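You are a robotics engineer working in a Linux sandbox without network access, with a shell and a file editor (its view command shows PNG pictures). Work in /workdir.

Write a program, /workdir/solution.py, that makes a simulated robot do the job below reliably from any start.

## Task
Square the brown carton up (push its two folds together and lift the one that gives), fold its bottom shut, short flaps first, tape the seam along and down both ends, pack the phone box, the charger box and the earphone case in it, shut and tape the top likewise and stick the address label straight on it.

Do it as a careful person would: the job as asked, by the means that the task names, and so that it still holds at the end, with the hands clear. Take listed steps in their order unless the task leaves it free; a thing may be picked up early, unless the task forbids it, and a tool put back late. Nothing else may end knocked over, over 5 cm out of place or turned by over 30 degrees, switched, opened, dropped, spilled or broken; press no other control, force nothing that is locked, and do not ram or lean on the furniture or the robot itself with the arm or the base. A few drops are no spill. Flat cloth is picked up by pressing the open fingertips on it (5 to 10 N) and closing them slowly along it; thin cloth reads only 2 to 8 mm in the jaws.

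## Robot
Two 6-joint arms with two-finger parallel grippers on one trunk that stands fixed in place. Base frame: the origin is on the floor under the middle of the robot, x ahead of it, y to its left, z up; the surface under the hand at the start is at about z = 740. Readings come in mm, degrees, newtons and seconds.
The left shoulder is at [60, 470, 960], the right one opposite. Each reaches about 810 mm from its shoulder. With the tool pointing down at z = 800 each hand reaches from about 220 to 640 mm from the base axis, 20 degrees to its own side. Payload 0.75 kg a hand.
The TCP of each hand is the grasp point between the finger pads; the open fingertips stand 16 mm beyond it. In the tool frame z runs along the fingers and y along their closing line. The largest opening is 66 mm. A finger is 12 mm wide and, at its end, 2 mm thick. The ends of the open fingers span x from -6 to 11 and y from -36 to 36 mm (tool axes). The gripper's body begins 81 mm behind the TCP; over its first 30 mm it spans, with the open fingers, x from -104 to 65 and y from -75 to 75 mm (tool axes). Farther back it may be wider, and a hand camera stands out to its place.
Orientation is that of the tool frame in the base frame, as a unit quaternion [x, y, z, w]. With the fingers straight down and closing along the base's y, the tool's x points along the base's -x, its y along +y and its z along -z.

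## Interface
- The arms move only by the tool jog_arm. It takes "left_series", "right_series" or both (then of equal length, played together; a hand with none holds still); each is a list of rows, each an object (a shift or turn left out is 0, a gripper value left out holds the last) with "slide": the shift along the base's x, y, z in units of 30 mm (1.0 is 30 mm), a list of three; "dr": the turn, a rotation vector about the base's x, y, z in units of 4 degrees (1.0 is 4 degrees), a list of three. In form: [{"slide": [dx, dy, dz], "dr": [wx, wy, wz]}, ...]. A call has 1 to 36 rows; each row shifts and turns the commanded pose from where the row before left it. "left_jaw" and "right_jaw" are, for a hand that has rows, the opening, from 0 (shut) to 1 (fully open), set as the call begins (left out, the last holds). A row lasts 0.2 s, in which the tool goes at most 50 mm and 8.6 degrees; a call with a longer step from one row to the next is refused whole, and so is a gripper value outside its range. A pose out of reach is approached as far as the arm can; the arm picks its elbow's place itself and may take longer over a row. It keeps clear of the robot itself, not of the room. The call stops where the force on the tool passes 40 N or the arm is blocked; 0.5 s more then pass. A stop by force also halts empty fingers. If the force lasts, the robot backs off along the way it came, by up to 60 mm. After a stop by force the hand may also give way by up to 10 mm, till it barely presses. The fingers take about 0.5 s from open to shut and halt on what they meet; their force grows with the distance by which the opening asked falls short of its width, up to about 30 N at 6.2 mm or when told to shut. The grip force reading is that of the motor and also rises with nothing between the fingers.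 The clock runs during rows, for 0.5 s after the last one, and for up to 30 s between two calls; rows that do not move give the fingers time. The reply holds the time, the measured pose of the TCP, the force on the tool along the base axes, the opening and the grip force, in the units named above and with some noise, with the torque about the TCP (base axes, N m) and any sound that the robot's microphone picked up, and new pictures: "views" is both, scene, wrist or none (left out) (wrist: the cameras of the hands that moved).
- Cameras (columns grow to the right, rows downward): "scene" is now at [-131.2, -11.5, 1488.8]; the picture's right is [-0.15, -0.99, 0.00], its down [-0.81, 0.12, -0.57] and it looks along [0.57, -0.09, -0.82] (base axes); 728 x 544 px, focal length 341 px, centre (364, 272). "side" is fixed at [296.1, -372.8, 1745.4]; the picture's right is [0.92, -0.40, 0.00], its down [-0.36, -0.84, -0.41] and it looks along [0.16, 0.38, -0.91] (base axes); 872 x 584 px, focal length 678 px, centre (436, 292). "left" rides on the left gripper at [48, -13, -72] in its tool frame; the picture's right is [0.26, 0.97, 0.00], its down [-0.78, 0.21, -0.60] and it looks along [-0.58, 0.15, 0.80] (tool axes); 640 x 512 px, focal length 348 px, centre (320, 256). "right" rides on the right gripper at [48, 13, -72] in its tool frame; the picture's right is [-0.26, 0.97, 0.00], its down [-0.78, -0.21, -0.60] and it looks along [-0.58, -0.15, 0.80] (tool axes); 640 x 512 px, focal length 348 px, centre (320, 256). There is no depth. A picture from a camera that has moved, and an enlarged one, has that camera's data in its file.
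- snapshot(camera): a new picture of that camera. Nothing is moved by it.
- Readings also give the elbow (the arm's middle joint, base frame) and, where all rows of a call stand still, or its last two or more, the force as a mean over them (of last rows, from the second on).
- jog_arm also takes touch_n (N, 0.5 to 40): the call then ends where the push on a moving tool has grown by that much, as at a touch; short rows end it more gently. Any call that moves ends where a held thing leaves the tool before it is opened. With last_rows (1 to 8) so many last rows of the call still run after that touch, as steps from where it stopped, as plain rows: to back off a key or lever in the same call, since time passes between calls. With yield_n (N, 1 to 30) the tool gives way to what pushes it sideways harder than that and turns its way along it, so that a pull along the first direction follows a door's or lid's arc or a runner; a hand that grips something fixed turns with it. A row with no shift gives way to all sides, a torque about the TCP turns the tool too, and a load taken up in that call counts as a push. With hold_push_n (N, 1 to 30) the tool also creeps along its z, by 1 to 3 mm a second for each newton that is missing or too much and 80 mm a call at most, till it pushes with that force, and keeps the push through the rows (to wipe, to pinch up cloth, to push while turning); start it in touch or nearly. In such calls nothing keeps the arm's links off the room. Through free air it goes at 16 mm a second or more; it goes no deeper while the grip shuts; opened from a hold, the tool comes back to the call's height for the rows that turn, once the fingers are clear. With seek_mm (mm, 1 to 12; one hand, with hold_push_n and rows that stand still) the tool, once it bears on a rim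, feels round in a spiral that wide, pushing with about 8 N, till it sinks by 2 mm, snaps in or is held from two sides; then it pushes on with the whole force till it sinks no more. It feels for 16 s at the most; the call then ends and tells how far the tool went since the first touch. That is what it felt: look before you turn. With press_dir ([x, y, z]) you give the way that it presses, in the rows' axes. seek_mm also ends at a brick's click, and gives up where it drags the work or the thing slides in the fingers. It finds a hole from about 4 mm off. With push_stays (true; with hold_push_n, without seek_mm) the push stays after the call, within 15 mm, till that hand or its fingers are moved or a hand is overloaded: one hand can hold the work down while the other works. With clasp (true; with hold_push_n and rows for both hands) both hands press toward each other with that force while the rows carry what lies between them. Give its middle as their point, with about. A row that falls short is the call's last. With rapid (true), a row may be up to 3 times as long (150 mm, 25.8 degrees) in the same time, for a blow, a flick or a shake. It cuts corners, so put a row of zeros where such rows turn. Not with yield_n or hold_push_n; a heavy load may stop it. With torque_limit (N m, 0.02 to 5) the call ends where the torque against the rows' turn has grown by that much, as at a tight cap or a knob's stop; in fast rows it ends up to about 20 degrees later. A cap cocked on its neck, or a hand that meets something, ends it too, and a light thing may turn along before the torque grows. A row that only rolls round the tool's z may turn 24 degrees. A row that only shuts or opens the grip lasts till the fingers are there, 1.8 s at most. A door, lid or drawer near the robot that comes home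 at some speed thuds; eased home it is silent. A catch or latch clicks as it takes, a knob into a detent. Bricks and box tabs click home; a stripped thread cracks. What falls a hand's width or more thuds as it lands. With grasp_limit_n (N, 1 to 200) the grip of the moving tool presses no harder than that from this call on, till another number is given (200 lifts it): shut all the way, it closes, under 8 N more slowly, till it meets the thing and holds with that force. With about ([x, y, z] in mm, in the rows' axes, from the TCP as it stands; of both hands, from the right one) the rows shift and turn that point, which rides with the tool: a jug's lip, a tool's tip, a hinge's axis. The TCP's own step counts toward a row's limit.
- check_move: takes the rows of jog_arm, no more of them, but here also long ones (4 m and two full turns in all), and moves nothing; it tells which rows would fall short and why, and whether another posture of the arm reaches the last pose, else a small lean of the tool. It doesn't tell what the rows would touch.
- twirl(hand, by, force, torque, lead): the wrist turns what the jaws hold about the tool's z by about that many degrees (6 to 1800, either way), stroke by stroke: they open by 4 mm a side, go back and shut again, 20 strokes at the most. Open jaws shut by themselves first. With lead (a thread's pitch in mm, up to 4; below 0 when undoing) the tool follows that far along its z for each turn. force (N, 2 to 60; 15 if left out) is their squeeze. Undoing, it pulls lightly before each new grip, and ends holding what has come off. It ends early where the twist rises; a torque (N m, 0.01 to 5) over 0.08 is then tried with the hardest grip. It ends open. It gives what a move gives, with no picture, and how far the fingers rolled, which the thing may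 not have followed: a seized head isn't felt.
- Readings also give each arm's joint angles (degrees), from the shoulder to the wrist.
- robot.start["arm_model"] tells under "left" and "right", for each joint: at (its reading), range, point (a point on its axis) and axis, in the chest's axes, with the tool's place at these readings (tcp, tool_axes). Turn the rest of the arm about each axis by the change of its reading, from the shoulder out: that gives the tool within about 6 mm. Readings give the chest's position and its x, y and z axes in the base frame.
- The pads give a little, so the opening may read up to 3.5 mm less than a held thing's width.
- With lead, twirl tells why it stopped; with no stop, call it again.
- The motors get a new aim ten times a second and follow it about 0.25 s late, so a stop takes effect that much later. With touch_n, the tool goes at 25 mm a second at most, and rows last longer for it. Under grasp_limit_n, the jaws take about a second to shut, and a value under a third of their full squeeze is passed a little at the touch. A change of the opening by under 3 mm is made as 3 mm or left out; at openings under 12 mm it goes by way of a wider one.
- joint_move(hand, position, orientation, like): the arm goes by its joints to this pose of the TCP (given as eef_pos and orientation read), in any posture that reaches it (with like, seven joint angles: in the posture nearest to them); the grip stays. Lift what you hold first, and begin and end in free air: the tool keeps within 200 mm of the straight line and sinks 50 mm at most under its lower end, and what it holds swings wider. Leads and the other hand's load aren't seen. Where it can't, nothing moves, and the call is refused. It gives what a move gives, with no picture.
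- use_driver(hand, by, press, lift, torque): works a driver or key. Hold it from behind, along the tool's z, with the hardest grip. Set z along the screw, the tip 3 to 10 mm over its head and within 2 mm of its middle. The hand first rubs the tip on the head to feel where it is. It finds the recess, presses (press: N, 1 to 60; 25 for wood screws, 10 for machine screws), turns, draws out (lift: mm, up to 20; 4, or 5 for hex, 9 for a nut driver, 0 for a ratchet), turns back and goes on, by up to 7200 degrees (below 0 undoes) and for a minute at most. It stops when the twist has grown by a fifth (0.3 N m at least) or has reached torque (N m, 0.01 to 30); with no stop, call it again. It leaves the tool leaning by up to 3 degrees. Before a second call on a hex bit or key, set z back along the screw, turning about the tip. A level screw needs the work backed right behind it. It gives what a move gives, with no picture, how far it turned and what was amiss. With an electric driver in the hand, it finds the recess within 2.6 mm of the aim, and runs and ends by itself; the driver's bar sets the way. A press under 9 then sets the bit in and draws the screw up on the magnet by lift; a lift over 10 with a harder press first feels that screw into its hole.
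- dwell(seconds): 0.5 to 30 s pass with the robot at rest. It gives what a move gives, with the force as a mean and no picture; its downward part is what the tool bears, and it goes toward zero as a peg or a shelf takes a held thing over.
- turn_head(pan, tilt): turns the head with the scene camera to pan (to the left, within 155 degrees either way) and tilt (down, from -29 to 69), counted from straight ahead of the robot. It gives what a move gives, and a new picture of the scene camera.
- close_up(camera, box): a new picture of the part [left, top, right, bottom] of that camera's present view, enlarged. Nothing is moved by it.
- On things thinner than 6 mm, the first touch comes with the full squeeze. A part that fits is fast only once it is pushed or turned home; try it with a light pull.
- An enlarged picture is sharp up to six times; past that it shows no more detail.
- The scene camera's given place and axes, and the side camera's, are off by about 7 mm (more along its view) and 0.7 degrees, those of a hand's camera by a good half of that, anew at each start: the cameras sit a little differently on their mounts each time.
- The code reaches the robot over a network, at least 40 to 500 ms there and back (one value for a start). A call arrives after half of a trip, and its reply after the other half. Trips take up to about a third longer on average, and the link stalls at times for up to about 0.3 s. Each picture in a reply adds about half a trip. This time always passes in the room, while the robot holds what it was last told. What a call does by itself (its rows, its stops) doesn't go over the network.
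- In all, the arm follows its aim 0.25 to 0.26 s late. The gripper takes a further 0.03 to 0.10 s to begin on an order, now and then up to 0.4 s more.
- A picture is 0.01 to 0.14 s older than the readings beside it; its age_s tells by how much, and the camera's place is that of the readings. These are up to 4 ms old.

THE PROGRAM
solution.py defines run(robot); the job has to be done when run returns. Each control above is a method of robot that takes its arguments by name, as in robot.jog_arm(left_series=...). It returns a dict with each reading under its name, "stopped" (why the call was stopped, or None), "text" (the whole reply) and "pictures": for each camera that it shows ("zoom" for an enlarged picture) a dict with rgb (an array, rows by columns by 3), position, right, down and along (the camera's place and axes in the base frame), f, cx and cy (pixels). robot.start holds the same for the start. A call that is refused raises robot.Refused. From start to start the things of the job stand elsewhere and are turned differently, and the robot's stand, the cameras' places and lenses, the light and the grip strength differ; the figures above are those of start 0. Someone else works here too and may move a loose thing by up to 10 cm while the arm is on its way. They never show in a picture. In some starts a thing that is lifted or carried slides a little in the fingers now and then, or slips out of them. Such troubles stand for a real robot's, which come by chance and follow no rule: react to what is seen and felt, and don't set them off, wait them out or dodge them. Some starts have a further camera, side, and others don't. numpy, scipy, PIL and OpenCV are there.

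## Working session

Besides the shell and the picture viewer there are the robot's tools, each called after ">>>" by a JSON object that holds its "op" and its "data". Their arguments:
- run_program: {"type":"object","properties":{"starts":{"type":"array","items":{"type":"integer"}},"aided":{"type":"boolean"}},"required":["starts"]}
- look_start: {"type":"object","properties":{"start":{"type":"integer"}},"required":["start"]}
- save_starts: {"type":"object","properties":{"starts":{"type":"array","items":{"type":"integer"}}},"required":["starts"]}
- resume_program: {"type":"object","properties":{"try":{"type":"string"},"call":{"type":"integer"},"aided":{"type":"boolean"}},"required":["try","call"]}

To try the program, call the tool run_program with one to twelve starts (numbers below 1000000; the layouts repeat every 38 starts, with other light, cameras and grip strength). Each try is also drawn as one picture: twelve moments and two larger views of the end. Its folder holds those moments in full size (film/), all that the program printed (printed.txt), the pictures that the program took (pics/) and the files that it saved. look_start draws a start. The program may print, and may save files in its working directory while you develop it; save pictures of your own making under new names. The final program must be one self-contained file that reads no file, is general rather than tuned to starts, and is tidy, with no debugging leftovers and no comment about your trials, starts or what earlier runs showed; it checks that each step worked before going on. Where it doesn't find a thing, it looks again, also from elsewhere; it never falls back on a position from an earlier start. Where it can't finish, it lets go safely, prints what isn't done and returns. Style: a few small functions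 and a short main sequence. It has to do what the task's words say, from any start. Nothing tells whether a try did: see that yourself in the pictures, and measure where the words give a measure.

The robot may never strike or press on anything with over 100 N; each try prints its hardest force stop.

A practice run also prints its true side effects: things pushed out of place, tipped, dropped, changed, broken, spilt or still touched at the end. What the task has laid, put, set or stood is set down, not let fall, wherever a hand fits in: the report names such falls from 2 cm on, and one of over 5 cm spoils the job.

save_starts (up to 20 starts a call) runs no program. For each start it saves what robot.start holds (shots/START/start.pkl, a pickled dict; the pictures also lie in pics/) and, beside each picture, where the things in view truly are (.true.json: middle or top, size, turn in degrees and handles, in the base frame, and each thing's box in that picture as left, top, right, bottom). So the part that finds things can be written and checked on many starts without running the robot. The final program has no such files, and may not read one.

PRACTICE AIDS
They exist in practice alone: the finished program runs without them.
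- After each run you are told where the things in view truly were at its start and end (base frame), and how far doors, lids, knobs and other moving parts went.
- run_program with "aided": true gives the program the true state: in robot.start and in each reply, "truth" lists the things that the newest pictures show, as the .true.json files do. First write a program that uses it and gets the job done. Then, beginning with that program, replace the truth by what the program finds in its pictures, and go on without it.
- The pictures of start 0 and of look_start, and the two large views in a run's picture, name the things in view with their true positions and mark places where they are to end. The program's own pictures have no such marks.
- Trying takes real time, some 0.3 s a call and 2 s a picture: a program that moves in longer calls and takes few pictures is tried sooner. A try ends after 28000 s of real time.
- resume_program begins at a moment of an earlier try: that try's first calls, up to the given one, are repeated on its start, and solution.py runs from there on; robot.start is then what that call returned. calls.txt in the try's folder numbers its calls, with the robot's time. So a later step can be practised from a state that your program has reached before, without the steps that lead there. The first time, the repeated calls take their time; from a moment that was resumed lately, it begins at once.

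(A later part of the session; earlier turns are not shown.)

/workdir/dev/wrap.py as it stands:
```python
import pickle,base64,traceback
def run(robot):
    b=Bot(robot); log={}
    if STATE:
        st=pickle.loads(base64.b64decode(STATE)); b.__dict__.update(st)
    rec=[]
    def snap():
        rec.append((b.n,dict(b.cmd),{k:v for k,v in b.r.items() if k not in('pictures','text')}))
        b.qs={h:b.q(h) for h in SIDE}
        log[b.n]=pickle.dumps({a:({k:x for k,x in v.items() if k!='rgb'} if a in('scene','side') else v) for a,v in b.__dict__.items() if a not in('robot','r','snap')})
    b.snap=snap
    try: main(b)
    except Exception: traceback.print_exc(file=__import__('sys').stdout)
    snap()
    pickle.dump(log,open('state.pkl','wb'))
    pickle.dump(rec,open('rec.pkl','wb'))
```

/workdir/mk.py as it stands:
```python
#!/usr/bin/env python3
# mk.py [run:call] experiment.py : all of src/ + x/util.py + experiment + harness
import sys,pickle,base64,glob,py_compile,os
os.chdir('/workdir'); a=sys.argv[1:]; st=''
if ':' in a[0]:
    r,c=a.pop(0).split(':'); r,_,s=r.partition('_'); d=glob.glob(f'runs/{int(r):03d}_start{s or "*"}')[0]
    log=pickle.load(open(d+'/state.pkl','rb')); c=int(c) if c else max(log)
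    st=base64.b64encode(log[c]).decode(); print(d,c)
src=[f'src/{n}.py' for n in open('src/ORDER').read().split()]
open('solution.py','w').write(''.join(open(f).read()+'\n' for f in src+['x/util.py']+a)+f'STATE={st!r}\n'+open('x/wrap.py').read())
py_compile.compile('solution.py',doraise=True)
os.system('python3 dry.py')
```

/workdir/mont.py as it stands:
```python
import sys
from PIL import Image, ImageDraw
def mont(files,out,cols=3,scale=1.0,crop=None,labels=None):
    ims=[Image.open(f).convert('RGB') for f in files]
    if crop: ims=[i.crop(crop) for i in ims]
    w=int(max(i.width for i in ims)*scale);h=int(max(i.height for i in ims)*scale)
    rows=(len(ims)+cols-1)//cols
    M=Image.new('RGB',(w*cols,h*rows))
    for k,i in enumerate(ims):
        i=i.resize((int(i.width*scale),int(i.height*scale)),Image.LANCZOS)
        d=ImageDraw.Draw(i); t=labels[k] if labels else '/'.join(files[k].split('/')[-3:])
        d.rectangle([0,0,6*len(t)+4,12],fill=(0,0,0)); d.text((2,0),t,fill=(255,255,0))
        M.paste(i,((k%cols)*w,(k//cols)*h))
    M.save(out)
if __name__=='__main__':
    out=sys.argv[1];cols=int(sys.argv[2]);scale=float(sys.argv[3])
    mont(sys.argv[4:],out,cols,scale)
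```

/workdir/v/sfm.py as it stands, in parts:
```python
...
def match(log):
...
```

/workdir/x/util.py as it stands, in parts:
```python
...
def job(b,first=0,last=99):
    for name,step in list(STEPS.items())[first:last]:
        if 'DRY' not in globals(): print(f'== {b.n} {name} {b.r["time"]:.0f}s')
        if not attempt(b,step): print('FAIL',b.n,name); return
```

View /workdir/tmp/v1.png

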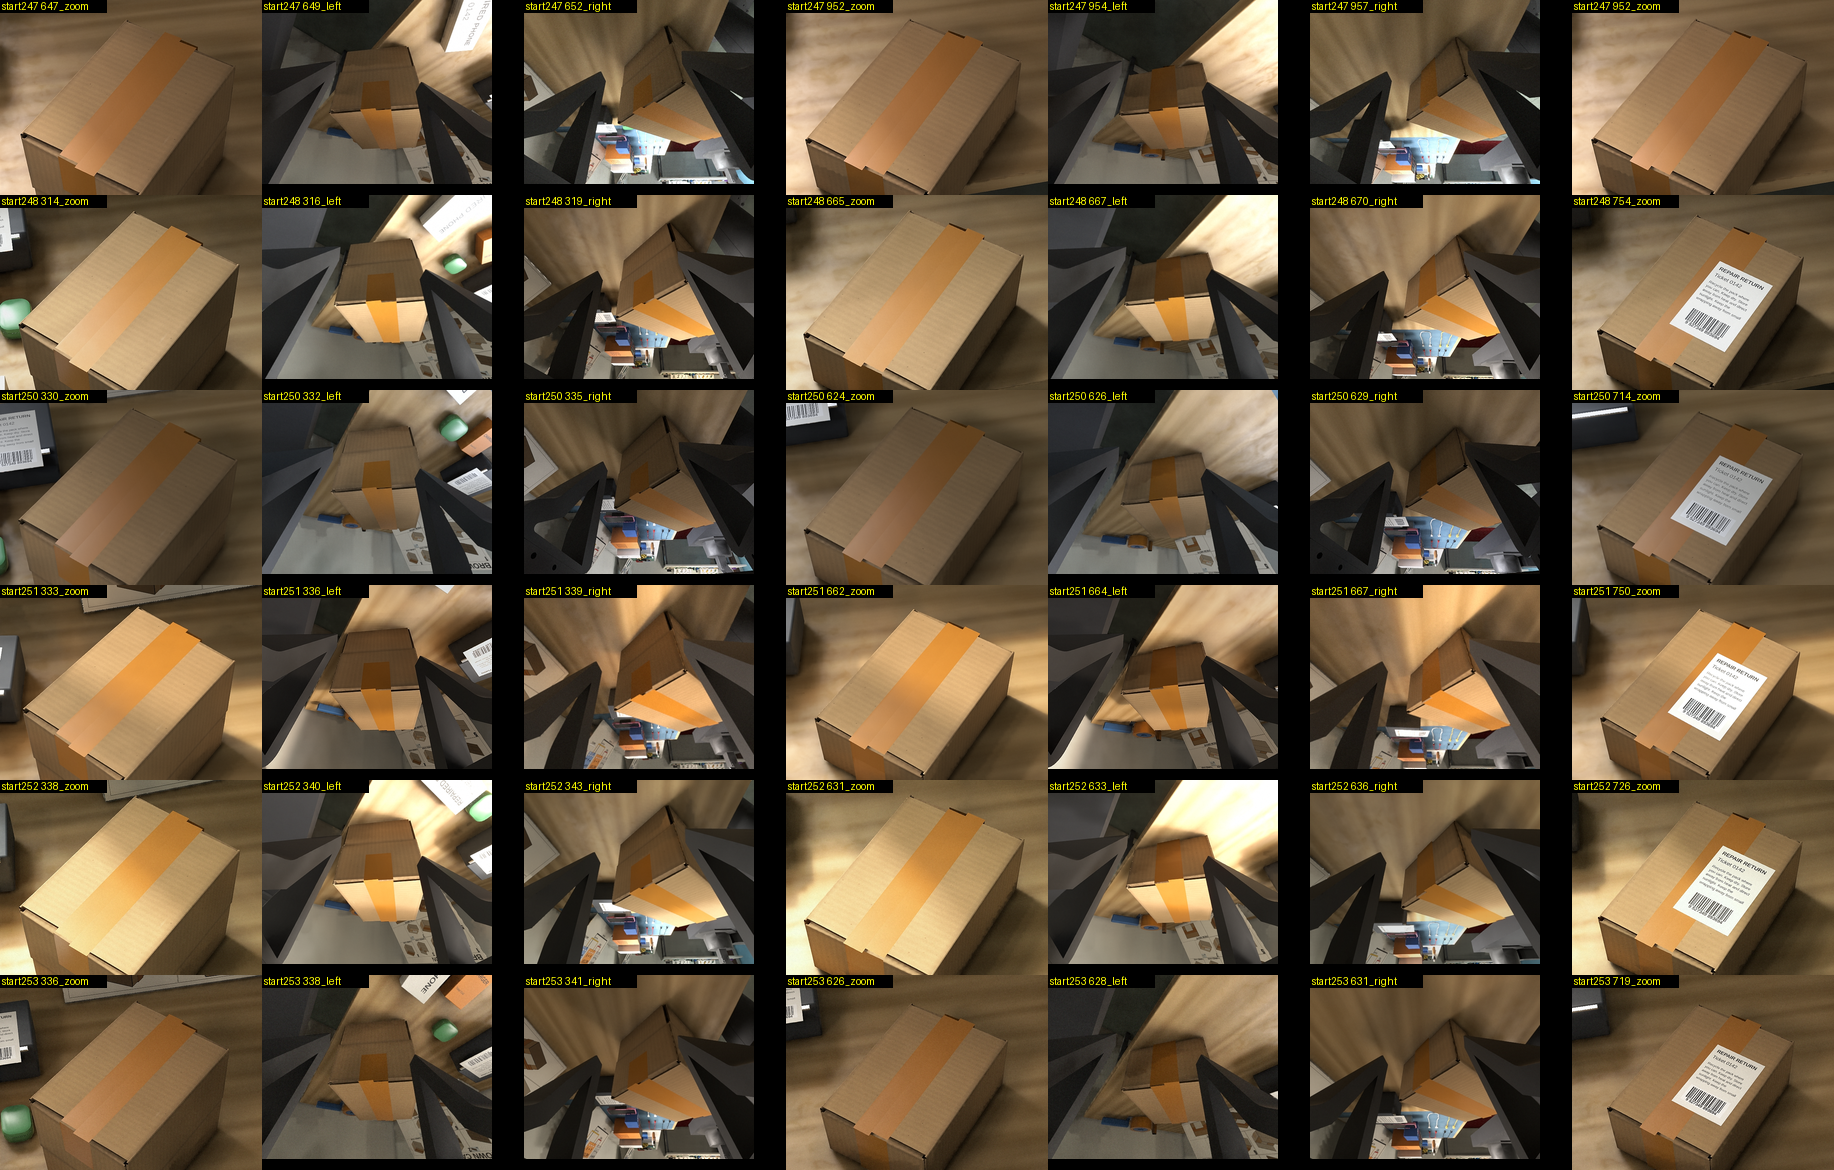

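View /workdir/tmp/v2.png

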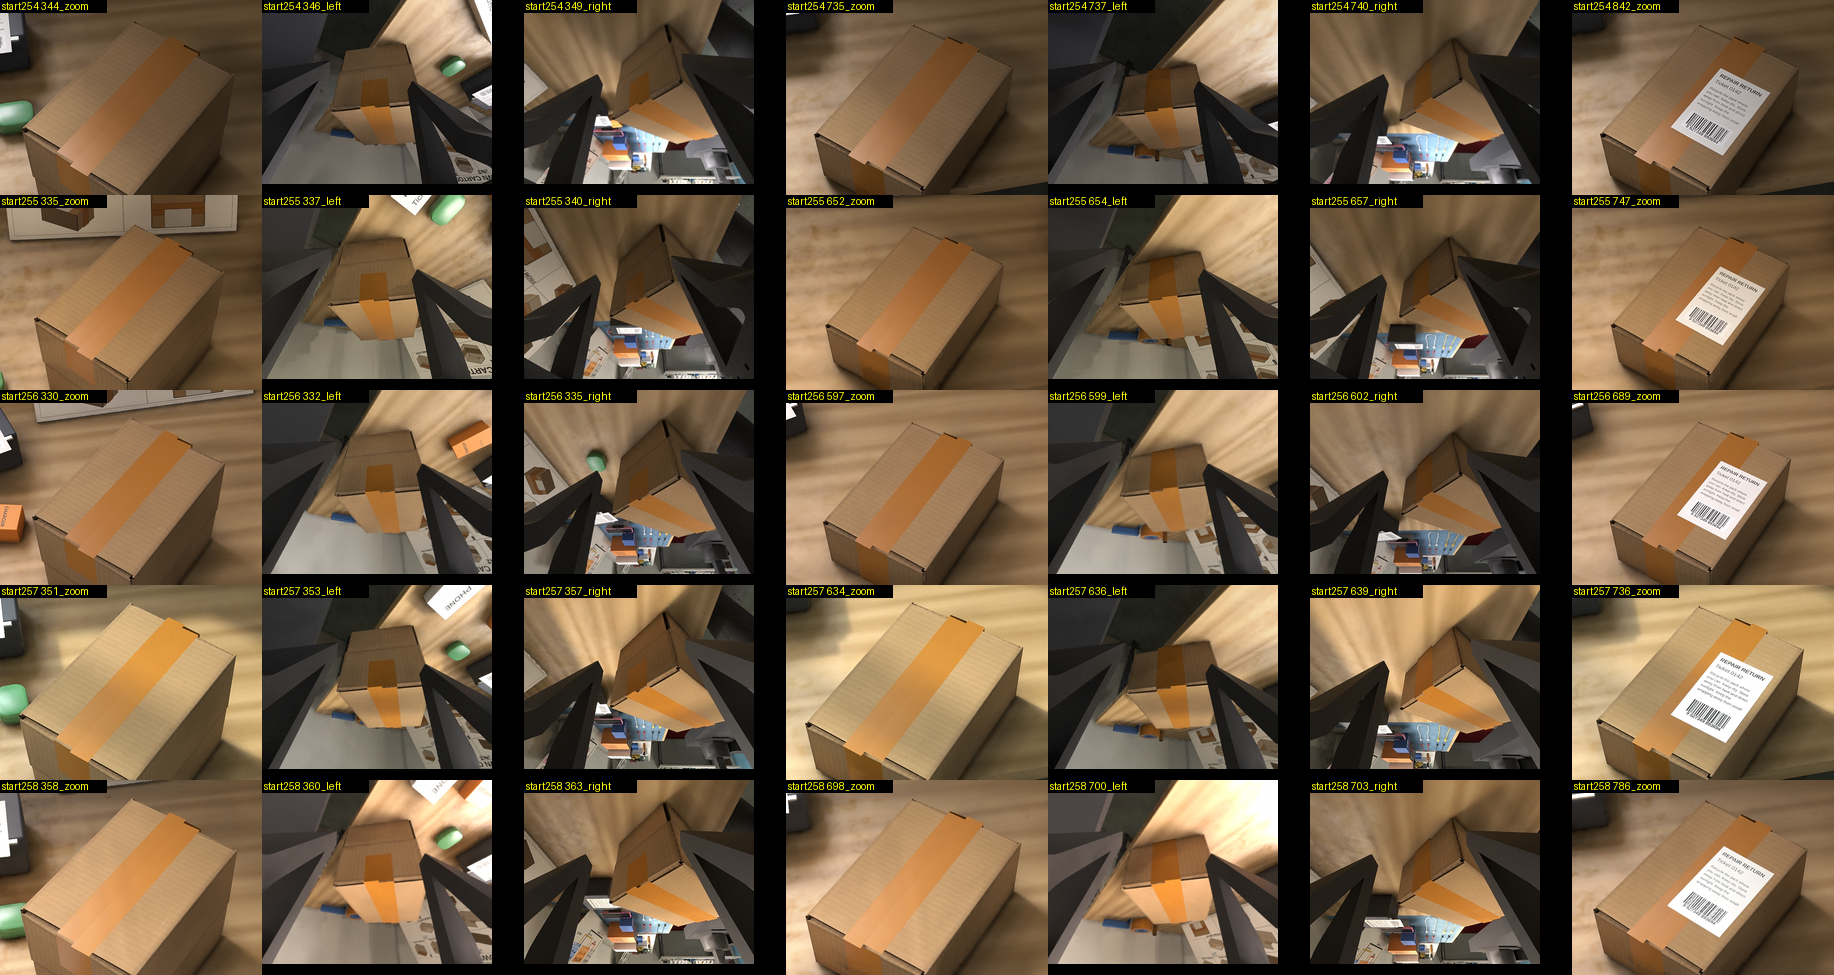

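View /workdir/runs/165_start249/film.png

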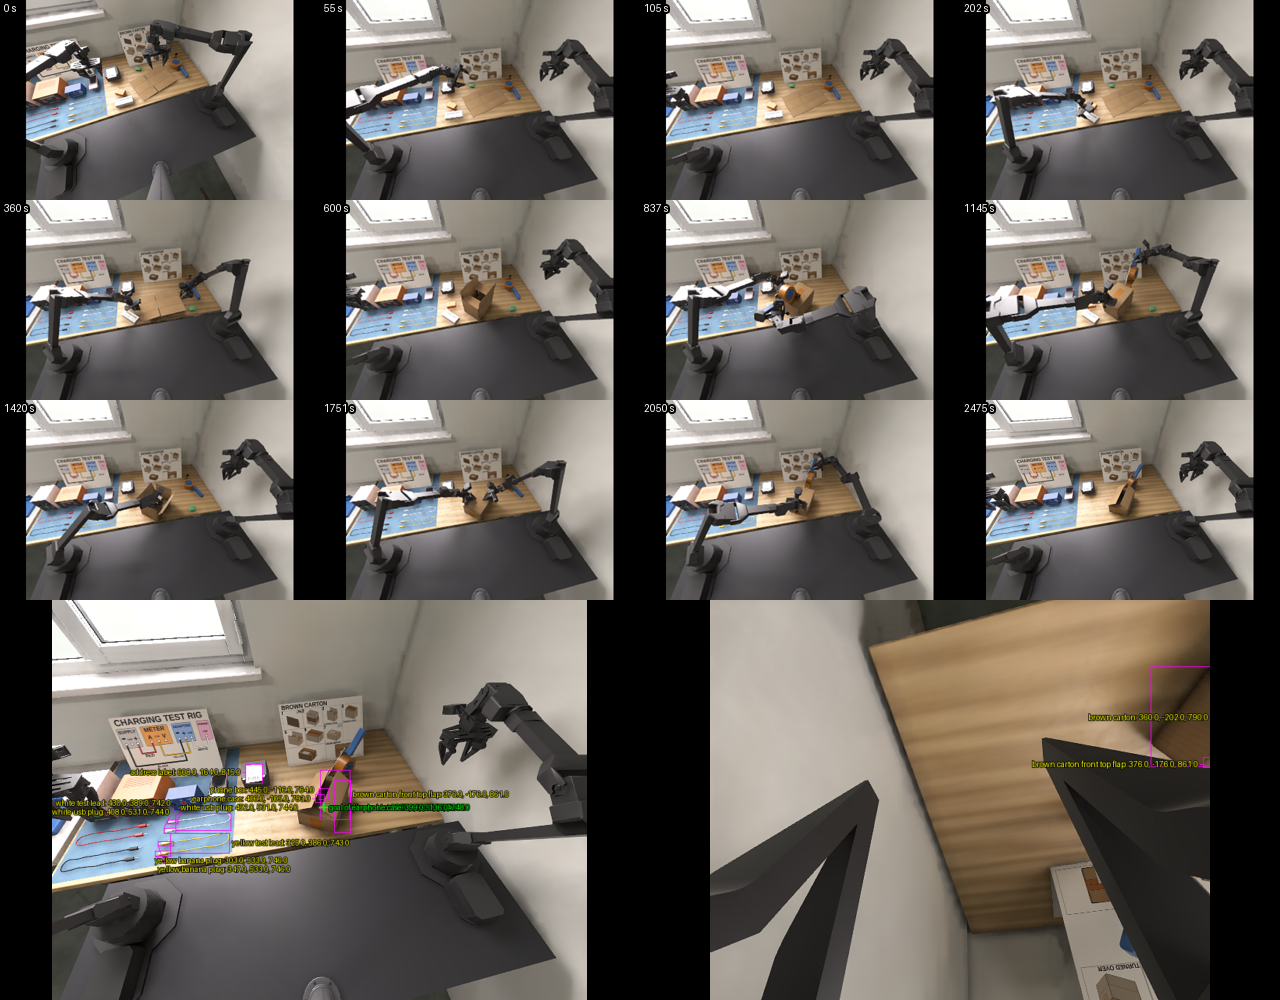

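```bash
cd /workdir && ls runs/165_start247/pics | tail -6 | tr '\n' ' '; echo; ls runs/165_start249 runs/165_start249/film | tr '\n' ' '; echo; python3 - <<'EOF'
import re
for s,lo,hi in((249,1780,2200),(254,1330,1700)):
    L=[l.split() for l in open(f'runs/165_start{s}/calls.txt') if re.match(r'\d+ ',l)]
    out=[];prev=0
    for l in L:
        t=float(l[1])
        if lo<t<hi: out.append(f"{l[0]}{'' if l[3]=='jog_arm' else l[3][0].upper()}:{t-prev:.0f}" )
        prev=t
    print(s,' '.join(out))
EOF
ls runs/165_start249/pics | tail -42 | tr '\n' ' '
```

```text
954_left.json 954_left.png 957_right.json 957_right.png 961_left.json 961_left.png 
runs/165_start249: calls.txt film film.png pics printed.txt solution.py  runs/165_start249/film: 00_0s.png 01_55s.png 02_105s.png 03_202s.png 04_360s.png 05_600s.png 06_837s.png 07_1145s.png 08_1420s.png 09_1751s.png 10_2050s.png 11_2475s.png 
249 683:8 684S:0 685:4 686:1 687:1 688:1 689:1 690:2 691:1 692:2 693:3 694:4 695:8 696:2 697C:0 698S:0 699:7 700:1 701:1 702:1 703:2 704:2 705:1 706:1 707:1 708:1 709:1 710:1 711:1 712:1 713:1 714:1 715:2 716:2 717:2 718:2 719:2 720:5 721:1 722:3 723:2 724:2 725:1 726:1 727:1 728:1 729:1 730:1 731:2 732:2 733:2 734:1 735:1 736:1 737:1 738:1 739:3 740:2 741:2 742:4 743:8 744:4 745:6 746:2 747:2 748:7 749C:0 750C:3 751C:2 752:6 753S:0 754:2 755S:0 756:6 757:5 758S:0 759:2 760S:0 761:7 762C:0 763:8 764:1 765:1 766:3 767:2 768D:11 769C:0 770:6 771:1 772:4 773:1 774:1 775:1 776:3 777:2 778:5 779C:0 780:8 781S:0 782:4 783:1 784:1 785:1 786:1 787:2 788:1 789:1 790:1 791:2 792:3 793:4 794:8 795:2 796C:0 797S:0 798:7 799:1 800:1 801:1 802:2 803:3 804:1 805:2 806:3 807:6 808:3 809:3 810C:0 811C:3 812C:24 813:28 814S:0 815:3 816:35 817S:0 818:5
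254 523:3 524:6 525C:0 526:9 527:1 528:1 529:1 530:1 531:5 532:2 533D:11 534C:0 535:5 536:1 537:4 538:1 539:1 540:3 541:2 542:5 543C:0 544:9 545S:0 546:4 547:1 548:1 549:1 550:1 551:1 552:2 553:3 554:4 555:8 556:2 557C:0 558S:0 559:6 560:1 561:1 562:1 563:2 564:2 565:1 566:1 567:1 568:1 569:1 570:1 571:1 572:1 573:1 574:1 575:2 576:2 577:4 578:2 579:2 580:5 581:8 582:2 583:6 584:2 585:1 586:2 587:2 588:3 589:8 590:1 591C:0 592C:2 593C:2 594C:2 595C:2 596:5 597S:0 598:2 599S:0 600:6 601:5 602S:0 603:5 604C:0 605C:2 606:4 607:5 608:1 609:1 610:1 611:1 612:3 613C:0 614:10 615S:0 616:4 617:1 618:1 619:1 620:1 621:1 622:1 623:2 624:2 625:4 626:8 627:2 628C:0 629S:0 630:6 631:1 632:1 633:2 634:2 635:1 636:1 637:1 638:1 639:1 640:1 641:1 642:1 643:1 644:1 645:2 646:2 647:2 648:2 649:2 650:5 651:1 652:1 653:1 654:1 655:3 656:2 657:2 658:1 659:1 660:1 661:1 662:1 663:2 664:1 665:2 666:1 667:3 668:2 669:2 670:4 671:8 672:4 673:6 674:2 675:1 676:8 677C:0 678C:2 679C:2 680:5 681S:0
820_zoom.json 820_zoom.png 827_zoom.json 827_zoom.png 837_zoom.json 837_zoom.png 839_right.json 839_right.png 854_zoom.json 854_zoom.png 855_left.json 855_left.png 869_zoom.json 869_zoom.png 870_zoom.json 870_zoom.png 871_zoom.json 871_zoom.png 873_right.json 873_right.png 877_left.json 877_left.png 882_zoom.json 882_zoom.png 883_zoom.json 883_zoom.png 884_zoom.json 884_zoom.png 886_right.json 886_right.png 890_left.json 890_left.png 895_zoom.json 895_zoom.png 896_zoom.json 896_zoom.png 897_zoom.json 897_zoom.png 899_right.json 899_right.png 903_left.json 903_left.png 
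```

```bash
cd /workdir && ls runs/165_start249/pics | grep png | awk -F_ '$1>=725 && $1<=875' | tr '\n' ' '; echo; ls runs/165_start254/pics | grep png | awk -F_ '$1>=580 && $1<=690' | tr '\n' ' '; P=runs/165_start249/pics; Q=runs/165_start254/pics; python3 mont.py tmp/a.png 5 0.5 $(ls $P/*.png | awk -F/ '{split($4,a,"_"); if(a[1]>=745 && a[1]<=873) print}' | tail -19) runs/165_start247/pics/961_left.png
```

```text
729_zoom.png 738_zoom.png 740_right.png 753_zoom.png 754_left.png 806_zoom.png 807_zoom.png 808_zoom.png 810_left.png 812_left.png 815_right.png 818_right.png 820_zoom.png 827_zoom.png 837_zoom.png 839_right.png 854_zoom.png 855_left.png 869_zoom.png 870_zoom.png 871_zoom.png 873_right.png 
586_zoom.png 595_zoom.png 597_right.png 609_zoom.png 610_left.png 644_zoom.png 645_zoom.png 646_zoom.png 647_zoom.png 648_zoom.png 650_left.png 652_left.png 656_right.png 658_zoom.png 659_zoom.png 667_zoom.png 669_right.png 682_zoom.png 683_left.png 
```

View /workdir/tmp/a.png

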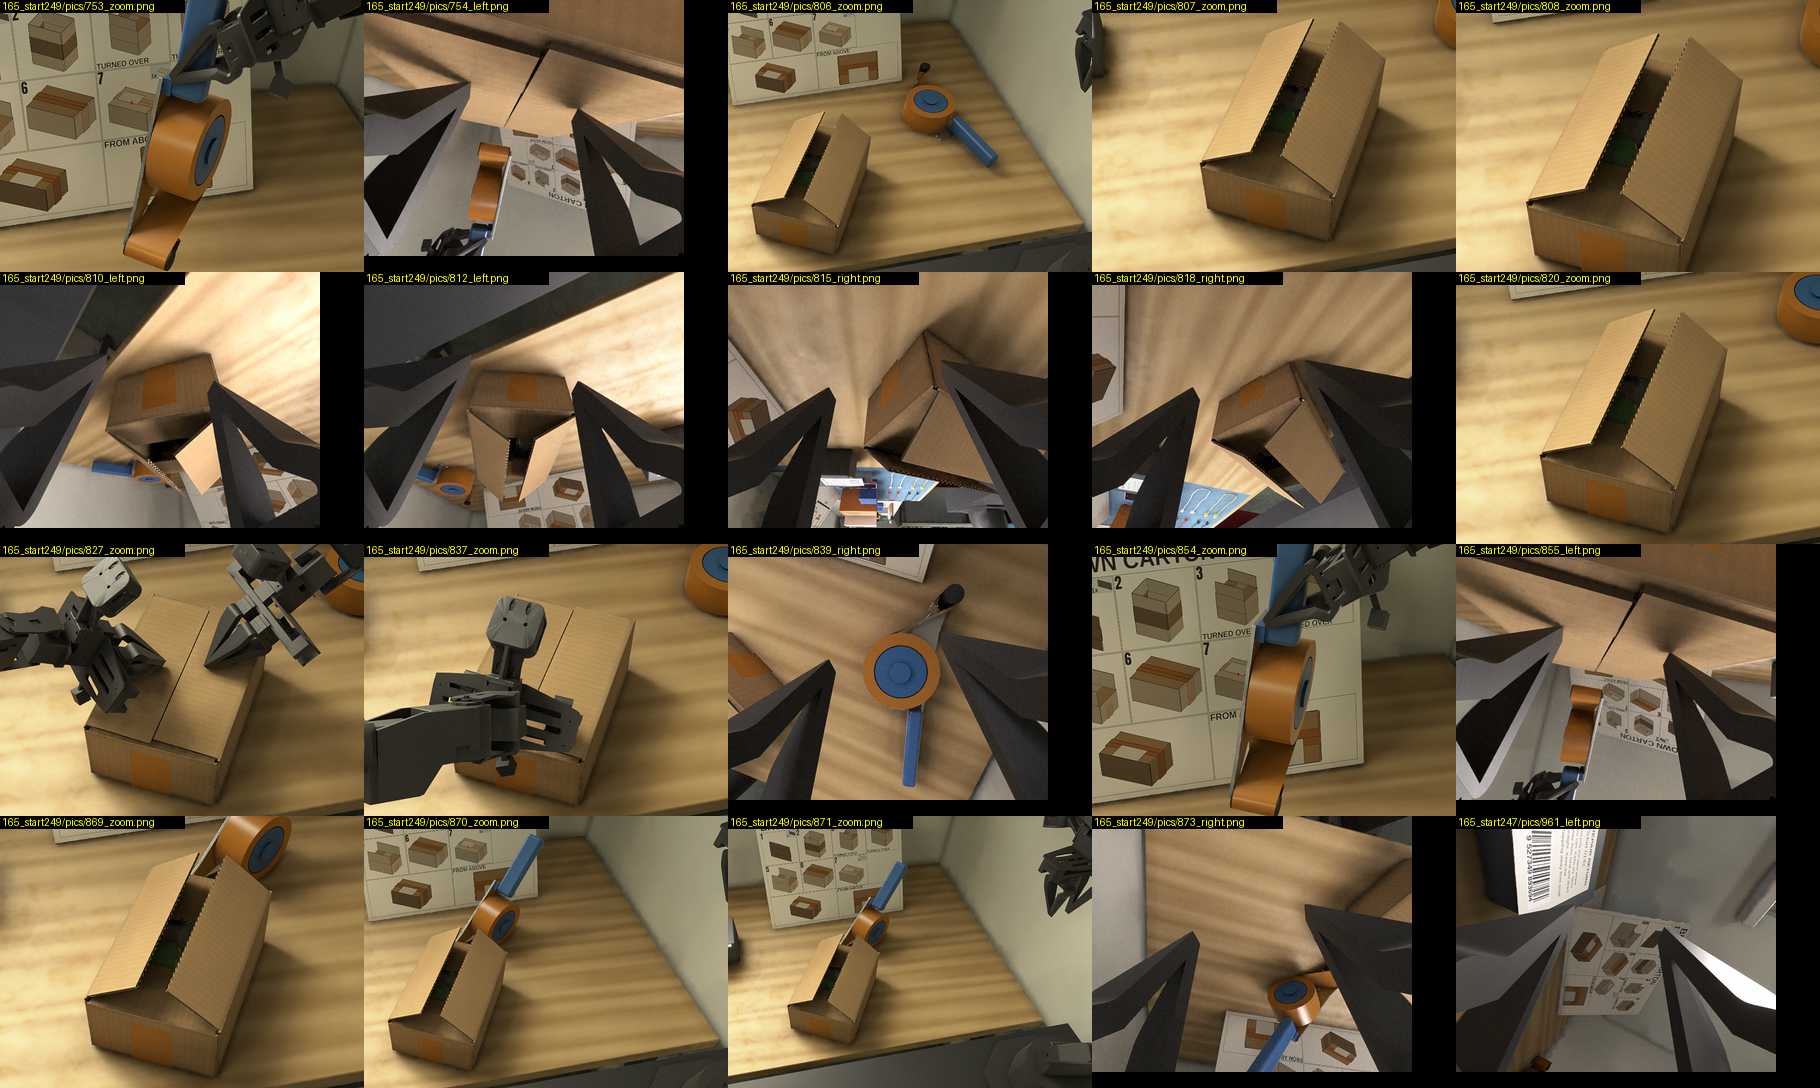

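```bash
cd /workdir && grep -n "def job" -A12 x/util.py; cat x/m1.py; cat > x/m4.py <<'EOF'
def main(b):
    job(b,0,4)
EOF
./mk.py x/m4.py | tail -1
```

```text
129:def job(b,first=0,last=99):
130-    for name,step in list(STEPS.items())[first:last]:
131-        if 'DRY' not in globals(): print(f'== {b.n} {name} {b.r["time"]:.0f}s')
132-        if not attempt(b,step): print('FAIL',b.n,name); return
def main(b): job(b)
dry 25 ok 168
```

View /workdir/runs/165_start247/film.png

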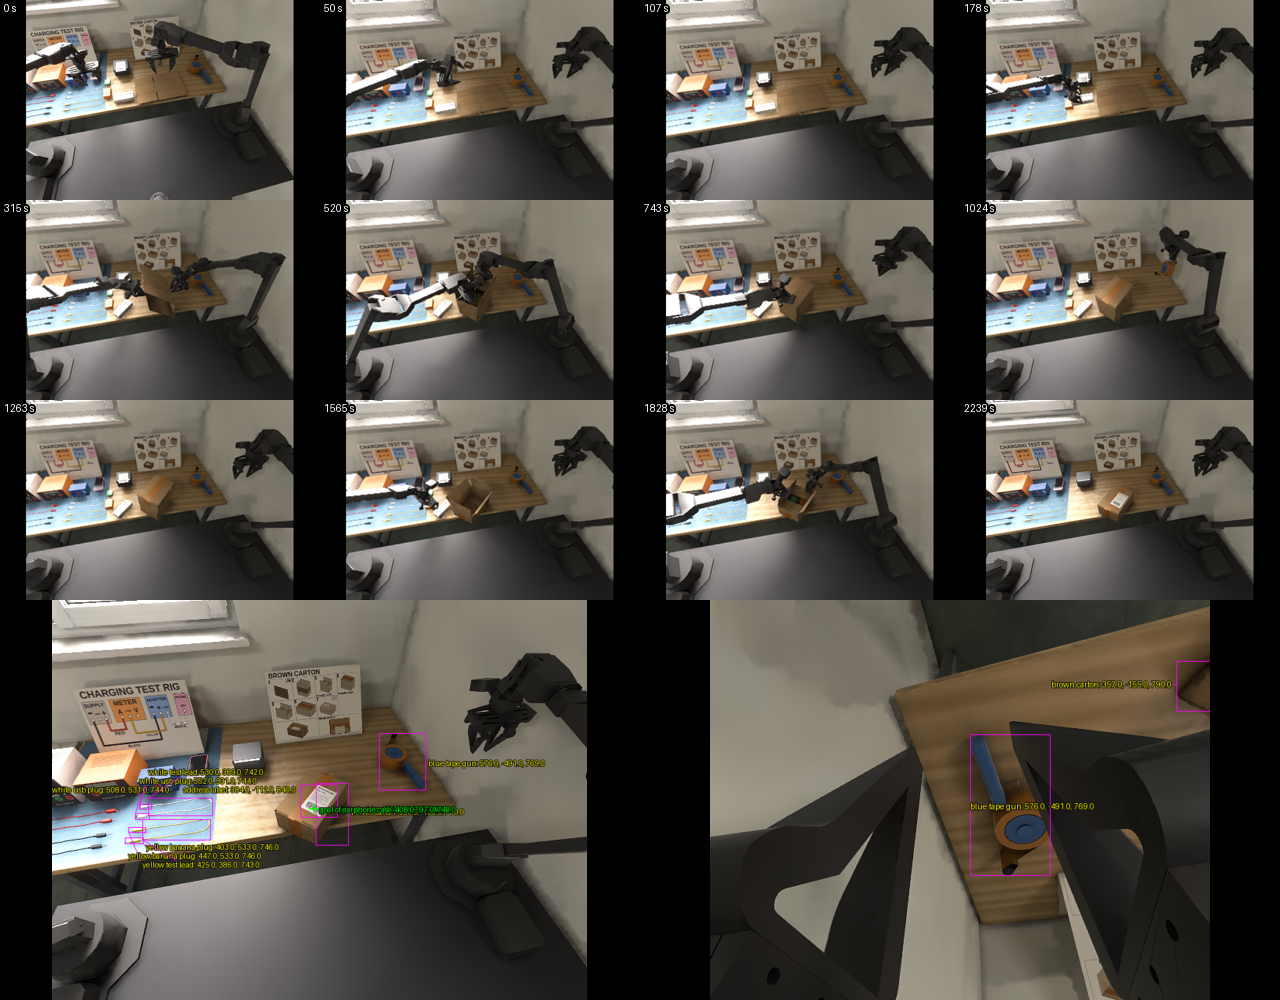

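>>> {"op": "run_program", "data": {"starts": [247,249], "aided": true}}

```text
start 247: the program ran to its end; ended at 757 s after 297 calls; force stops 0; side effects: none; picture: runs/166_start247/film.png
truly, at the start (base frame, mm): brown carton middle [470.0, -66.0, 742.0], turned -89.0 degrees; phone box middle [420.0, 130.0, 757.0], turned -88.0 degrees; brown carton inside top [428.0, -67.0, 818.0], turned -89.0 degrees; charger box middle [480.0, 246.0, 757.0], turned 89.0 degrees; earphone case middle [592.0, 250.0, 752.0], turned 88.0 degrees; address label middle [685.0, 130.0, 815.0], turned -90.0 degrees; yellow test lead middle [425.0, 386.0, 743.0]; brown carton back bottom flap middle [387.0, -218.0, 751.0], turned to 0.0 degrees (shut 90.0, open 0.0); brown carton front bottom flap middle [383.0, -68.0, 742.0], turned to 0.0 degrees (shut 90.0, open 0.0); brown carton left bottom flap middle [387.0, -33.0, 748.0], turned to 0.0 degrees (shut 90.0, open 0.0); white test lead middle [530.0, 389.0, 742.0]; brown carton back wall middle [473.0, -216.0, 751.0], turned to 178.0 degrees (shut 90.0, open 0.0); brown carton left wall middle [469.0, -31.0, 748.0], turned to 2.0 degrees (shut 90.0, open 0.0); yellow banana plug middle [403.0, 533.0, 746.0], turned 0.0 degrees; brown carton back top flap middle [559.0, -214.0, 751.0], turned to 0.0 degrees (shut 90.0, open 0.0); yellow banana plug middle [447.0, 533.0, 746.0], turned 0.0 degrees
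truly, at the end (base frame, mm): brown carton middle [458.0, -42.0, 864.0], turned 138.0 degrees; phone box middle [421.0, 147.0, 757.0], turned -44.0 degrees; brown carton inside top [406.0, -99.0, 906.0], turned 138.0 degrees; charger box middle [480.0, 246.0, 757.0], turned 89.0 degrees; earphone case middle [592.0, 250.0, 752.0], turned 88.0 degrees; address label middle [685.0, 130.0, 815.0], turned -90.0 degrees; yellow banana plug middle [403.0, 533.0, 746.0], turned 0.0 degrees; yellow banana plug middle [447.0, 533.0, 746.0], turned 0.0 degrees; yellow test lead middle [425.0, 386.0, 743.0]; white usb plug middle [508.0, 531.0, 744.0], turned 0.0 degrees; brown carton back wall middle [349.0, -151.0, 864.0], turned to 92.6 degrees (shut 90.0, open 0.0); blue tape gun middle [569.0, -492.0, 769.0], turned 6.0 degrees; white usb plug middle [552.0, 531.0, 744.0], turned 0.0 degrees; brown carton back bottom flap middle [375.0, -123.0, 912.0], turned to 90.4 degrees (shut 90.0, open 0.0); brown carton left bottom flap middle [459.0, -145.0, 907.0], turned to 91.7 degrees (shut 90.0, open 0.0); white test lead middle [530.0, 389.0, 742.0]
truly, parts that move: brown carton back bottom flap turns from 90 (shut) to 0 (open) degrees: 0 at the start, -19.4 to 90.5 on the way, 90.4 at the end; brown carton front bottom flap turns from 90 (shut) to 0 (open) degrees: 0 at the start, -5 to 90.4 on the way, 90.3 at the end; brown carton left bottom flap turns from 90 (shut) to 0 (open) degrees: 0 at the start, -0.3 to 150.9 on the way, 91.7 at the end; brown carton back wall turns from 90 (shut) to 0 (open) degrees: 178 at the start, 45 to 178 on the way, 92.6 at the end; brown carton left wall turns from 90 (shut) to 0 (open) degrees: 2 at the start, 2 to 135 on the way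, 87.4 at the end; brown carton back top flap turns from 90 (shut) to 0 (open) degrees: 0 at the start, -1.1 to 3.9 on the way, 1.2 at the end; brown carton right bottom flap turns from 90 (shut) to 0 (open) degrees: -0 at the start, -0 to 156.9 on the way, 95.4 at the end; brown carton left top flap turns from 90 (shut) to 0 (open) degrees: 0 at the start, 0 to 0 on the way, -0 at the end
290 box [405 -104] 137 -2 [87 90 91 91] 39 e [-3 -1] -1 th 87 [-8 0 0 1]
   tape 26 [[60 53 50] [52 56 55]]

start 249: the program ran to its end; ended at 1594 s after 626 calls; force stops 0; side effects: none; picture: runs/166_start249/film.png
truly, at the start (base frame, mm): brown carton middle [423.0, -97.0, 742.0], turned -73.0 degrees; phone box middle [320.0, 119.0, 757.0], turned -92.0 degrees; brown carton inside top [383.0, -109.0, 818.0], turned -73.0 degrees; charger box middle [418.0, 133.0, 757.0], turned -36.0 degrees; earphone case middle [635.0, -77.0, 752.0], turned 155.0 degrees; address label middle [608.0, 164.0, 815.0], turned -89.0 degrees; brown carton front bottom flap middle [341.0, -123.0, 742.0], turned to 0.0 degrees (shut 90.0, open 0.0); brown carton left bottom flap middle [334.0, -88.0, 748.0], turned to 0.0 degrees (shut 90.0, open 0.0); white test lead middle [430.0, 389.0, 742.0]; brown carton back bottom flap middle [385.0, -266.0, 751.0], turned to 0.0 degrees (shut 90.0, open 0.0); label feeder middle [634.0, 164.0, 777.0], turned -89.0 degrees; yellow test lead middle [325.0, 386.0, 743.0]; brown carton left wall middle [413.0, -63.0, 748.0], turned to 2.0 degrees (shut 90.0, open 0.0); brown carton back wall middle [467.0, -240.0, 751.0], turned to 178.0 degrees (shut 90.0, open 0.0); brown carton left top flap middle [491.0, -39.0, 748.0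], turned to 0.0 degrees (shut 90.0, open 0.0); brown carton front top flap middle [506.0, -71.0, 742.0], turned to 0.0 degrees (shut 90.0, open 0.0)
truly, at the end (base frame, mm): brown carton middle [431.0, -38.0, 864.0], turned 138.0 degrees; phone box middle [315.0, 157.0, 757.0], turned -134.0 degrees; brown carton inside top [379.0, -95.0, 906.0], turned 138.0 degrees; charger box middle [436.0, 140.0, 757.0], turned 1.0 degrees; earphone case middle [298.0, -379.0, 752.0], turned 1.0 degrees; address label middle [608.0, 164.0, 815.0], turned -89.0 degrees; yellow banana plug middle [303.0, 533.0, 746.0], turned 0.0 degrees; yellow banana plug middle [347.0, 533.0, 746.0], turned 0.0 degrees; white usb plug middle [408.0, 531.0, 744.0], turned 0.0 degrees; yellow test lead middle [325.0, 386.0, 743.0]; white usb plug middle [452.0, 531.0, 744.0], turned 0.0 degrees; white test lead middle [430.0, 389.0, 742.0]; blue tape gun middle [513.0, -450.0, 769.0], turned 1.0 degrees; brown carton back wall middle [323.0, -148.0, 864.0], turned to 92.6 degrees (shut 90.0, open 0.0); brown carton back bottom flap middle [349.0, -120.0, 912.0], turned to 90.4 degrees (shut 90.0, open 0.0); brown carton left bottom flap middle [433.0, -141.0, 907.0], turned to 91.9 degrees (shut 90.0, open 0.0)
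truly, parts that move: brown carton front bottom flap turns from 90 (shut) to 0 (open) degrees: 0 at the start, -7.1 to 90.4 on the way, 90.4 at the end; brown carton left bottom flap turns from 90 (shut) to 0 (open) degrees: 0 at the start, 0 to 151.3 on the way, 91.9 at the end; brown carton back bottom flap turns from 90 (shut) to 0 (open) degrees: 0 at the start, -17.6 to 90.5 on the way, 90.4 at the end; brown carton left wall turns from 90 (shut) to 0 (open) degrees: 2 at the start, 2 to 135 on the way, 87.4 at the end; brown carton back wall turns from 90 (shut) to 0 (open) degrees: 178 at the start, 45 to 178 on the way, 92.6 at the end; brown carton left top flap turns from 90 (shut) to 0 (open) degrees: 0 at the start, 0 to 0 on the way, 0 at the end; brown carton front top flap turns from 90 (shut) to 0 (open) degrees: 0 at the start, -2.7 to 3.4 on the way, 0.5 at the end; brown carton back top flap turns from 90 (shut) to 0 (open) degrees: 0 at the start, -1.2 to 4.7 on the way, 1.3 at the end
RETRY 368 the long flaps do not shut hold_shut:1855 < seal:2375
RETRY 393 the long flaps do not shut hold_shut:1855 < seal:2375
619 box [377 -98] 137 -3 [87 90 90 92] 40 e [-4 -1] -1 th 87 [-9 0 -2 1]
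   tape 47 [[75 70 71] [43 41 44]]
```

```bash
cd /workdir; for s in 247 249; do echo "#### $s"; grep -E " al |gun |gripped|tape |Trouble|RETRY|STOP" runs/166_start$s/log.txt | head -75 | cut -c1-120; done
```

```text
#### 247
58 find tape gun [-8 -5 -1] 48 1
== 134 shut and tape its bottom 344s
228 confirm tape r True [-12 -2 -1] 43
  235 gripped r [519 -522 752] lag [-1 0 -1] [-5 0 2] 22
241 gun [-1 -1 0 2 2 3] 37 e [-1 1 0]
  242 [-140 -52 -46] r [-143 -6 -40] al -46 lag [2 8 -13] box [0 0] 
  246 [-125 -52 -46 8] r [-125 1 -60] al -45 lag [-3 -1 2] box [0 0] 
  247 [-125 -8 -35 8] r [-128 -2 -24] al -29 lag [-13 4 -3] box [0 0] rip
  248 [-125 -2 -35 8] r [-126 2 -18] al -29 lag [-13 1 -2] box [0 0] rip
  249 [-125 1 -35 6] r [-126 1 -14] al -29 lag [-13 1 -1] box [0 0] 
  250 [-125 4 -35 5] r [-126 0 -11] al -29 lag [-14 3 -4] box [0 0] 
  251 [-125 7 -35 5] r [-127 1 -8] al -29 lag [-14 2 -3] box [0 0] 
  252 [-125 10 -35 5] r [-126 0 -3] al -29 lag [-14 3 -5] box [0 0] 
  253 [-125 13 -35 5] r [-125 0 -1] al -30 lag [-14 4 -5] box [0 0] 
  254 [-125 16 -35 5] r [-121 0 5] al -31 lag [-17 4 -7] box [0 0] 
  255 [-125 19 -35 5] r [-95 -6 21] al -37 lag [-29 5 -8] box [0 0] 
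  256 [-93 12 -24 1 9] r [-90 3 10] al -23 lag [1 -5 10] box [0 0] rip
  257 [-70 12 -11 1 9] r [-62 -4 12] al -12 lag [0 -2 3] box [0 0] rip
  258 [-45 12 1 1 9] r [-35 -3 11] al -1 lag [-1 0 -1] box [0 0] rip
  259 [-15 12 8 1 9] r [-6 0 11] al 6 lag [-2 0 -1] box [0 0] rip
  267 [15 12 14 1 9] r [12 -1 11] al 15 lag [3 4 0] box [0 0] rip
  268 [45 12 23 1 9] r [39 3 12] al 26 lag [3 4 1] box [0 0] rip
  269 [72 12 33 1 9] r [66 6 12] al 36 lag [0 1 3] box [0 0] rip
  270 [95 12 40 1 9] r [89 5 11] al 44 lag [-2 2 3] box [0 0] rip
  271 [101 12 42 1 9] r [95 6 11] al 46 lag [-2 2 4] box [0 0] 
  272 [107 12 42 1 9] r [102 4 11] al 45 lag [-3 3 4] box [0 0] 
  273 [113 12 42 1 9] r [109 3 11] al 45 lag [-6 3 4] box [0 0] 
  274 [119 12 42 1 9] r [123 6 4] al 43 lag [-10 1 9] box [0 0] 
  275 [128 -18 53] r [124 0 -11] al 54 lag [1 4 -9] box [0 0] 
  276 [125 -18 53 -8 1] r [125 1 -30] al 48 lag [16 4 -8] box [0 0] rip
  277 [109 -52 53 -8] r [126 7 -67] al 46 lag [8 4 -11] box [0 0] rip
  278 [109 -52 46 -8] r [126 5 -64] al 40 lag [10 6 -12] box [0 0] snap
  279 [124 0 30] r [139 -10 -8] al 24 lag [6 7 -6] box [0 0] 
  280 [100 42 21] r [107 -16 37] al 18 lag [7 6 -4] box [0 0] 
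   tape 26 [[60 53 50] [52 56 55]]
#### 249
58 find tape gun [-8 -3 -1] 50 1
== 167 shut and tape its bottom 476s
260 confirm tape r True [-11 -2 -1] 42
  268 gripped r [471 -473 752] lag [-1 1 -2] [0 1 -1] 22
273 find tape gun [-8 -3 -1] 55 1
275 confirm tape r True [-11 -1 -1] 45
  284 gripped r [472 -495 752] lag [1 0 0] [6 0 -1] 22
290 gun [3 -1 0 5 -4 6] 43 e [2 2 1]
  291 [-140 -52 -46] r [-138 -2 -42] al -48 lag [-2 1 -8] box [0 0] 
  295 [-125 -52 -46 8] r [-126 1 -55] al -46 lag [-5 0 -5] box [0 0] 
  296 [-125 -8 -35 8] r [-128 4 -19] al -30 lag [-14 2 -9] box [0 0] rip
  297 [-125 -2 -35 8] r [-127 2 -15] al -30 lag [-15 2 -8] box [0 0] 
  298 [-125 1 -35 6] r [-127 4 -12] al -30 lag [-14 3 -8] box [0 0] 
  299 [-125 4 -35 5] r [-127 0 -8] al -30 lag [-14 3 -7] box [0 0] 
  300 [-125 7 -35 5] r [-128 0 -6] al -30 lag [-14 3 -7] box [0 0] 
  301 [-125 10 -35 5] r [-125 0 1] al -30 lag [-16 4 -11] box [0 0] 
  302 [-125 13 -35 5] r [-123 -1 4] al -30 lag [-18 5 -11] box [0 0] 
  303 [-125 16 -35 5] r [-100 -16 21] al -37 lag [-24 5 -13] box [0 0] 
  304 [-95 12 -25 1 9] r [-93 -12 12] al -24 lag [6 -6 12] box [0 0] 
  305 [-70 12 -11 1 9] r [-62 -14 11] al -13 lag [2 -4 4] box [0 0] rip
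  306 [-45 12 1 1 9] r [-34 -13 12] al -1 lag [-2 -1 0] box [0 0] rip
  307 [-15 12 8 1 9] r [-2 -15 12] al 4 lag [-2 1 -1] box [0 0] rip
  312 [15 12 14 1 9] r [23 -9 11] al 12 lag [-1 7 0] box [0 -1] rip
  313 [45 12 23 1 9] r [49 4 11] al 23 lag [0 6 0] box [0 -1] rip
  314 [72 12 33 1 9] r [74 7 11] al 33 lag [-2 4 3] box [0 -1] rip
  315 [95 12 40 1 9] r [96 9 11] al 42 lag [-5 2 4] box [0 -1] rip
  316 [101 12 42 1 9] r [102 9 11] al 44 lag [-5 3 5] box [0 -1] 
  317 [107 12 42 1 9] r [107 8 11] al 44 lag [-5 2 5] box [0 -1] 
  318 [113 12 42 1 9] r [143 9 -11] al 35 lag [-18 1 17] box [0 -1] 
  319 [128 -18 53] r [138 1 -18] al 50 lag [-1 6 -7] box [0 -1] 
  320 [125 -18 53 -8 1] r [125 1 -21] al 49 lag [19 6 -14] box [0 -1] 
  321 [106 -52 53 -8] r [125 4 -65] al 44 lag [15 5 -16] box [0 -1] 
  322 [106 -52 46 -8] r [130 4 -63] al 37 lag [16 7 -17] box [0 -1] snap
  323 [114 0 30] r [150 -3 -3] al 19 lag [2 8 -10] box [0 -1] 
  324 [90 42 21] r [115 -16 45] al 13 lag [5 7 -11] box [0 -1] 
  343 gripped r [478 -496 751] lag [2 0 0] [9 0 0] 22
   tape 54 [[3 4 2] [39 41 41]]
Trouble: the long flaps do not shut
RETRY 368 the long flaps do not shut hold_shut:1855 < seal:2375
Trouble: the long flaps do not shut
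RETRY 393 the long flaps do not shut hold_shut:1855 < seal:2375
419 confirm tape r True [-11 -2 -2] 44
  425 gripped r [470 -474 751] lag [-2 1 -1] [4 1 0] 22
430 find tape gun [-9 -2 -1] 54 1
432 confirm tape r True [-12 -1 -1] 46
  441 gripped r [468 -507 750] lag [-1 -1 1] [-2 0 3] 22
447 gun [0 -1 0 0 -8 10] 35 e [0 -1 4]
  448 [-140 -52 -46] r [-138 -2 -52] al -48 lag [-4 0 -4] box [2 1] 
  451 [-125 -52 -46 8] r [-127 -1 -65] al -45 lag [-7 0 -4] box [2 1] 
  452 [-125 -8 -35 8] r [-129 6 -26] al -29 lag [-18 7 -11] box [2 1] rip
  453 [-125 -2 -35 8] r [-129 6 -22] al -29 lag [-18 5 -8] box [2 1] 
  454 [-125 1 -35 6] r [-128 6 -18] al -29 lag [-18 6 -10] box [2 1] 
  455 [-125 4 -35 5] r [-129 6 -15] al -28 lag [-17 5 -11] box [2 1] 
  456 [-125 7 -35 5] r [-130 8 -12] al -28 lag [-17 6 -10] box [2 1] 
  457 [-125 10 -35 5] r [-130 7 -10] al -28 lag [-18 6 -9] box [2 1] 
  458 [-125 13 -35 5] r [-128 6 -5] al -29 lag [-18 5 -10] box [2 1] 
  459 [-125 16 -35 5] r [-127 8 0] al -29 lag [-19 6 -13] box [2 1] 
  460 [-125 19 -35 5] r [-124 6 4] al -29 lag [-22 7 -14] box [2 1] 
  461 [-125 22 -35 5] r [-107 -6 16] al -34 lag [-25 8 -15] box [2 1] 
  462 [-125 25 -35 5] r [-89 -24 29] al -39 lag [-31 7 -15] box [2 1] 
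  463 [-92 12 -23 1 9] r [-91 -9 11] al -22 lag [3 -4 15] box [2 1] rip
  464 [-70 12 -11 1 9] r [-59 -16 12] al -13 lag [-4 -2 4] box [2 1] rip
  465 [-45 12 1 1 9] r [-32 -11 11] al -1 lag [-9 0 2] box [2 1] rip
  466 [-15 12 8 1 9] r [-2 -12 12] al 5 lag [-8 0 1] box [2 1] rip
  474 [15 12 14 1 9] r [23 -10 11] al 13 lag [-5 3 1] box [2 1] rip
  475 [45 12 23 1 9] r [51 -3 11] al 23 lag [-5 1 1] box [2 1] rip
  476 [72 12 33 1 9] r [72 -2 11] al 34 lag [-7 -2 5] box [2 1] rip
  477 [95 12 40 1 9] r [89 -1 12] al 45 lag [-8 -4 7] box [2 1] rip
  478 [101 12 42 1 9] r [95 -4 11] al 46 lag [-8 -3 8] box [2 1] 
  479 [128 -18 53] r [140 0 -24] al 50 lag [-6 -1 -1] box [2 1] 
  480 [125 -18 53 -8 1] r [125 -1 -28] al 48 lag [17 2 -7] box [2 1] 
  481 [109 -52 53 -8] r [124 4 -68] al 44 lag [13 1 -11] box [2 1] 
  482 [109 -52 46 -8] r [128 -1 -63] al 38 lag [15 5 -15] box [2 1] snap
  483 [118 0 30] r [151 -6 -9] al 19 lag [1 6 -6] box [2 1] 
  484 [94 42 21] r [116 -23 39] al 13 lag [3 6 -8] box [2 1] 
```

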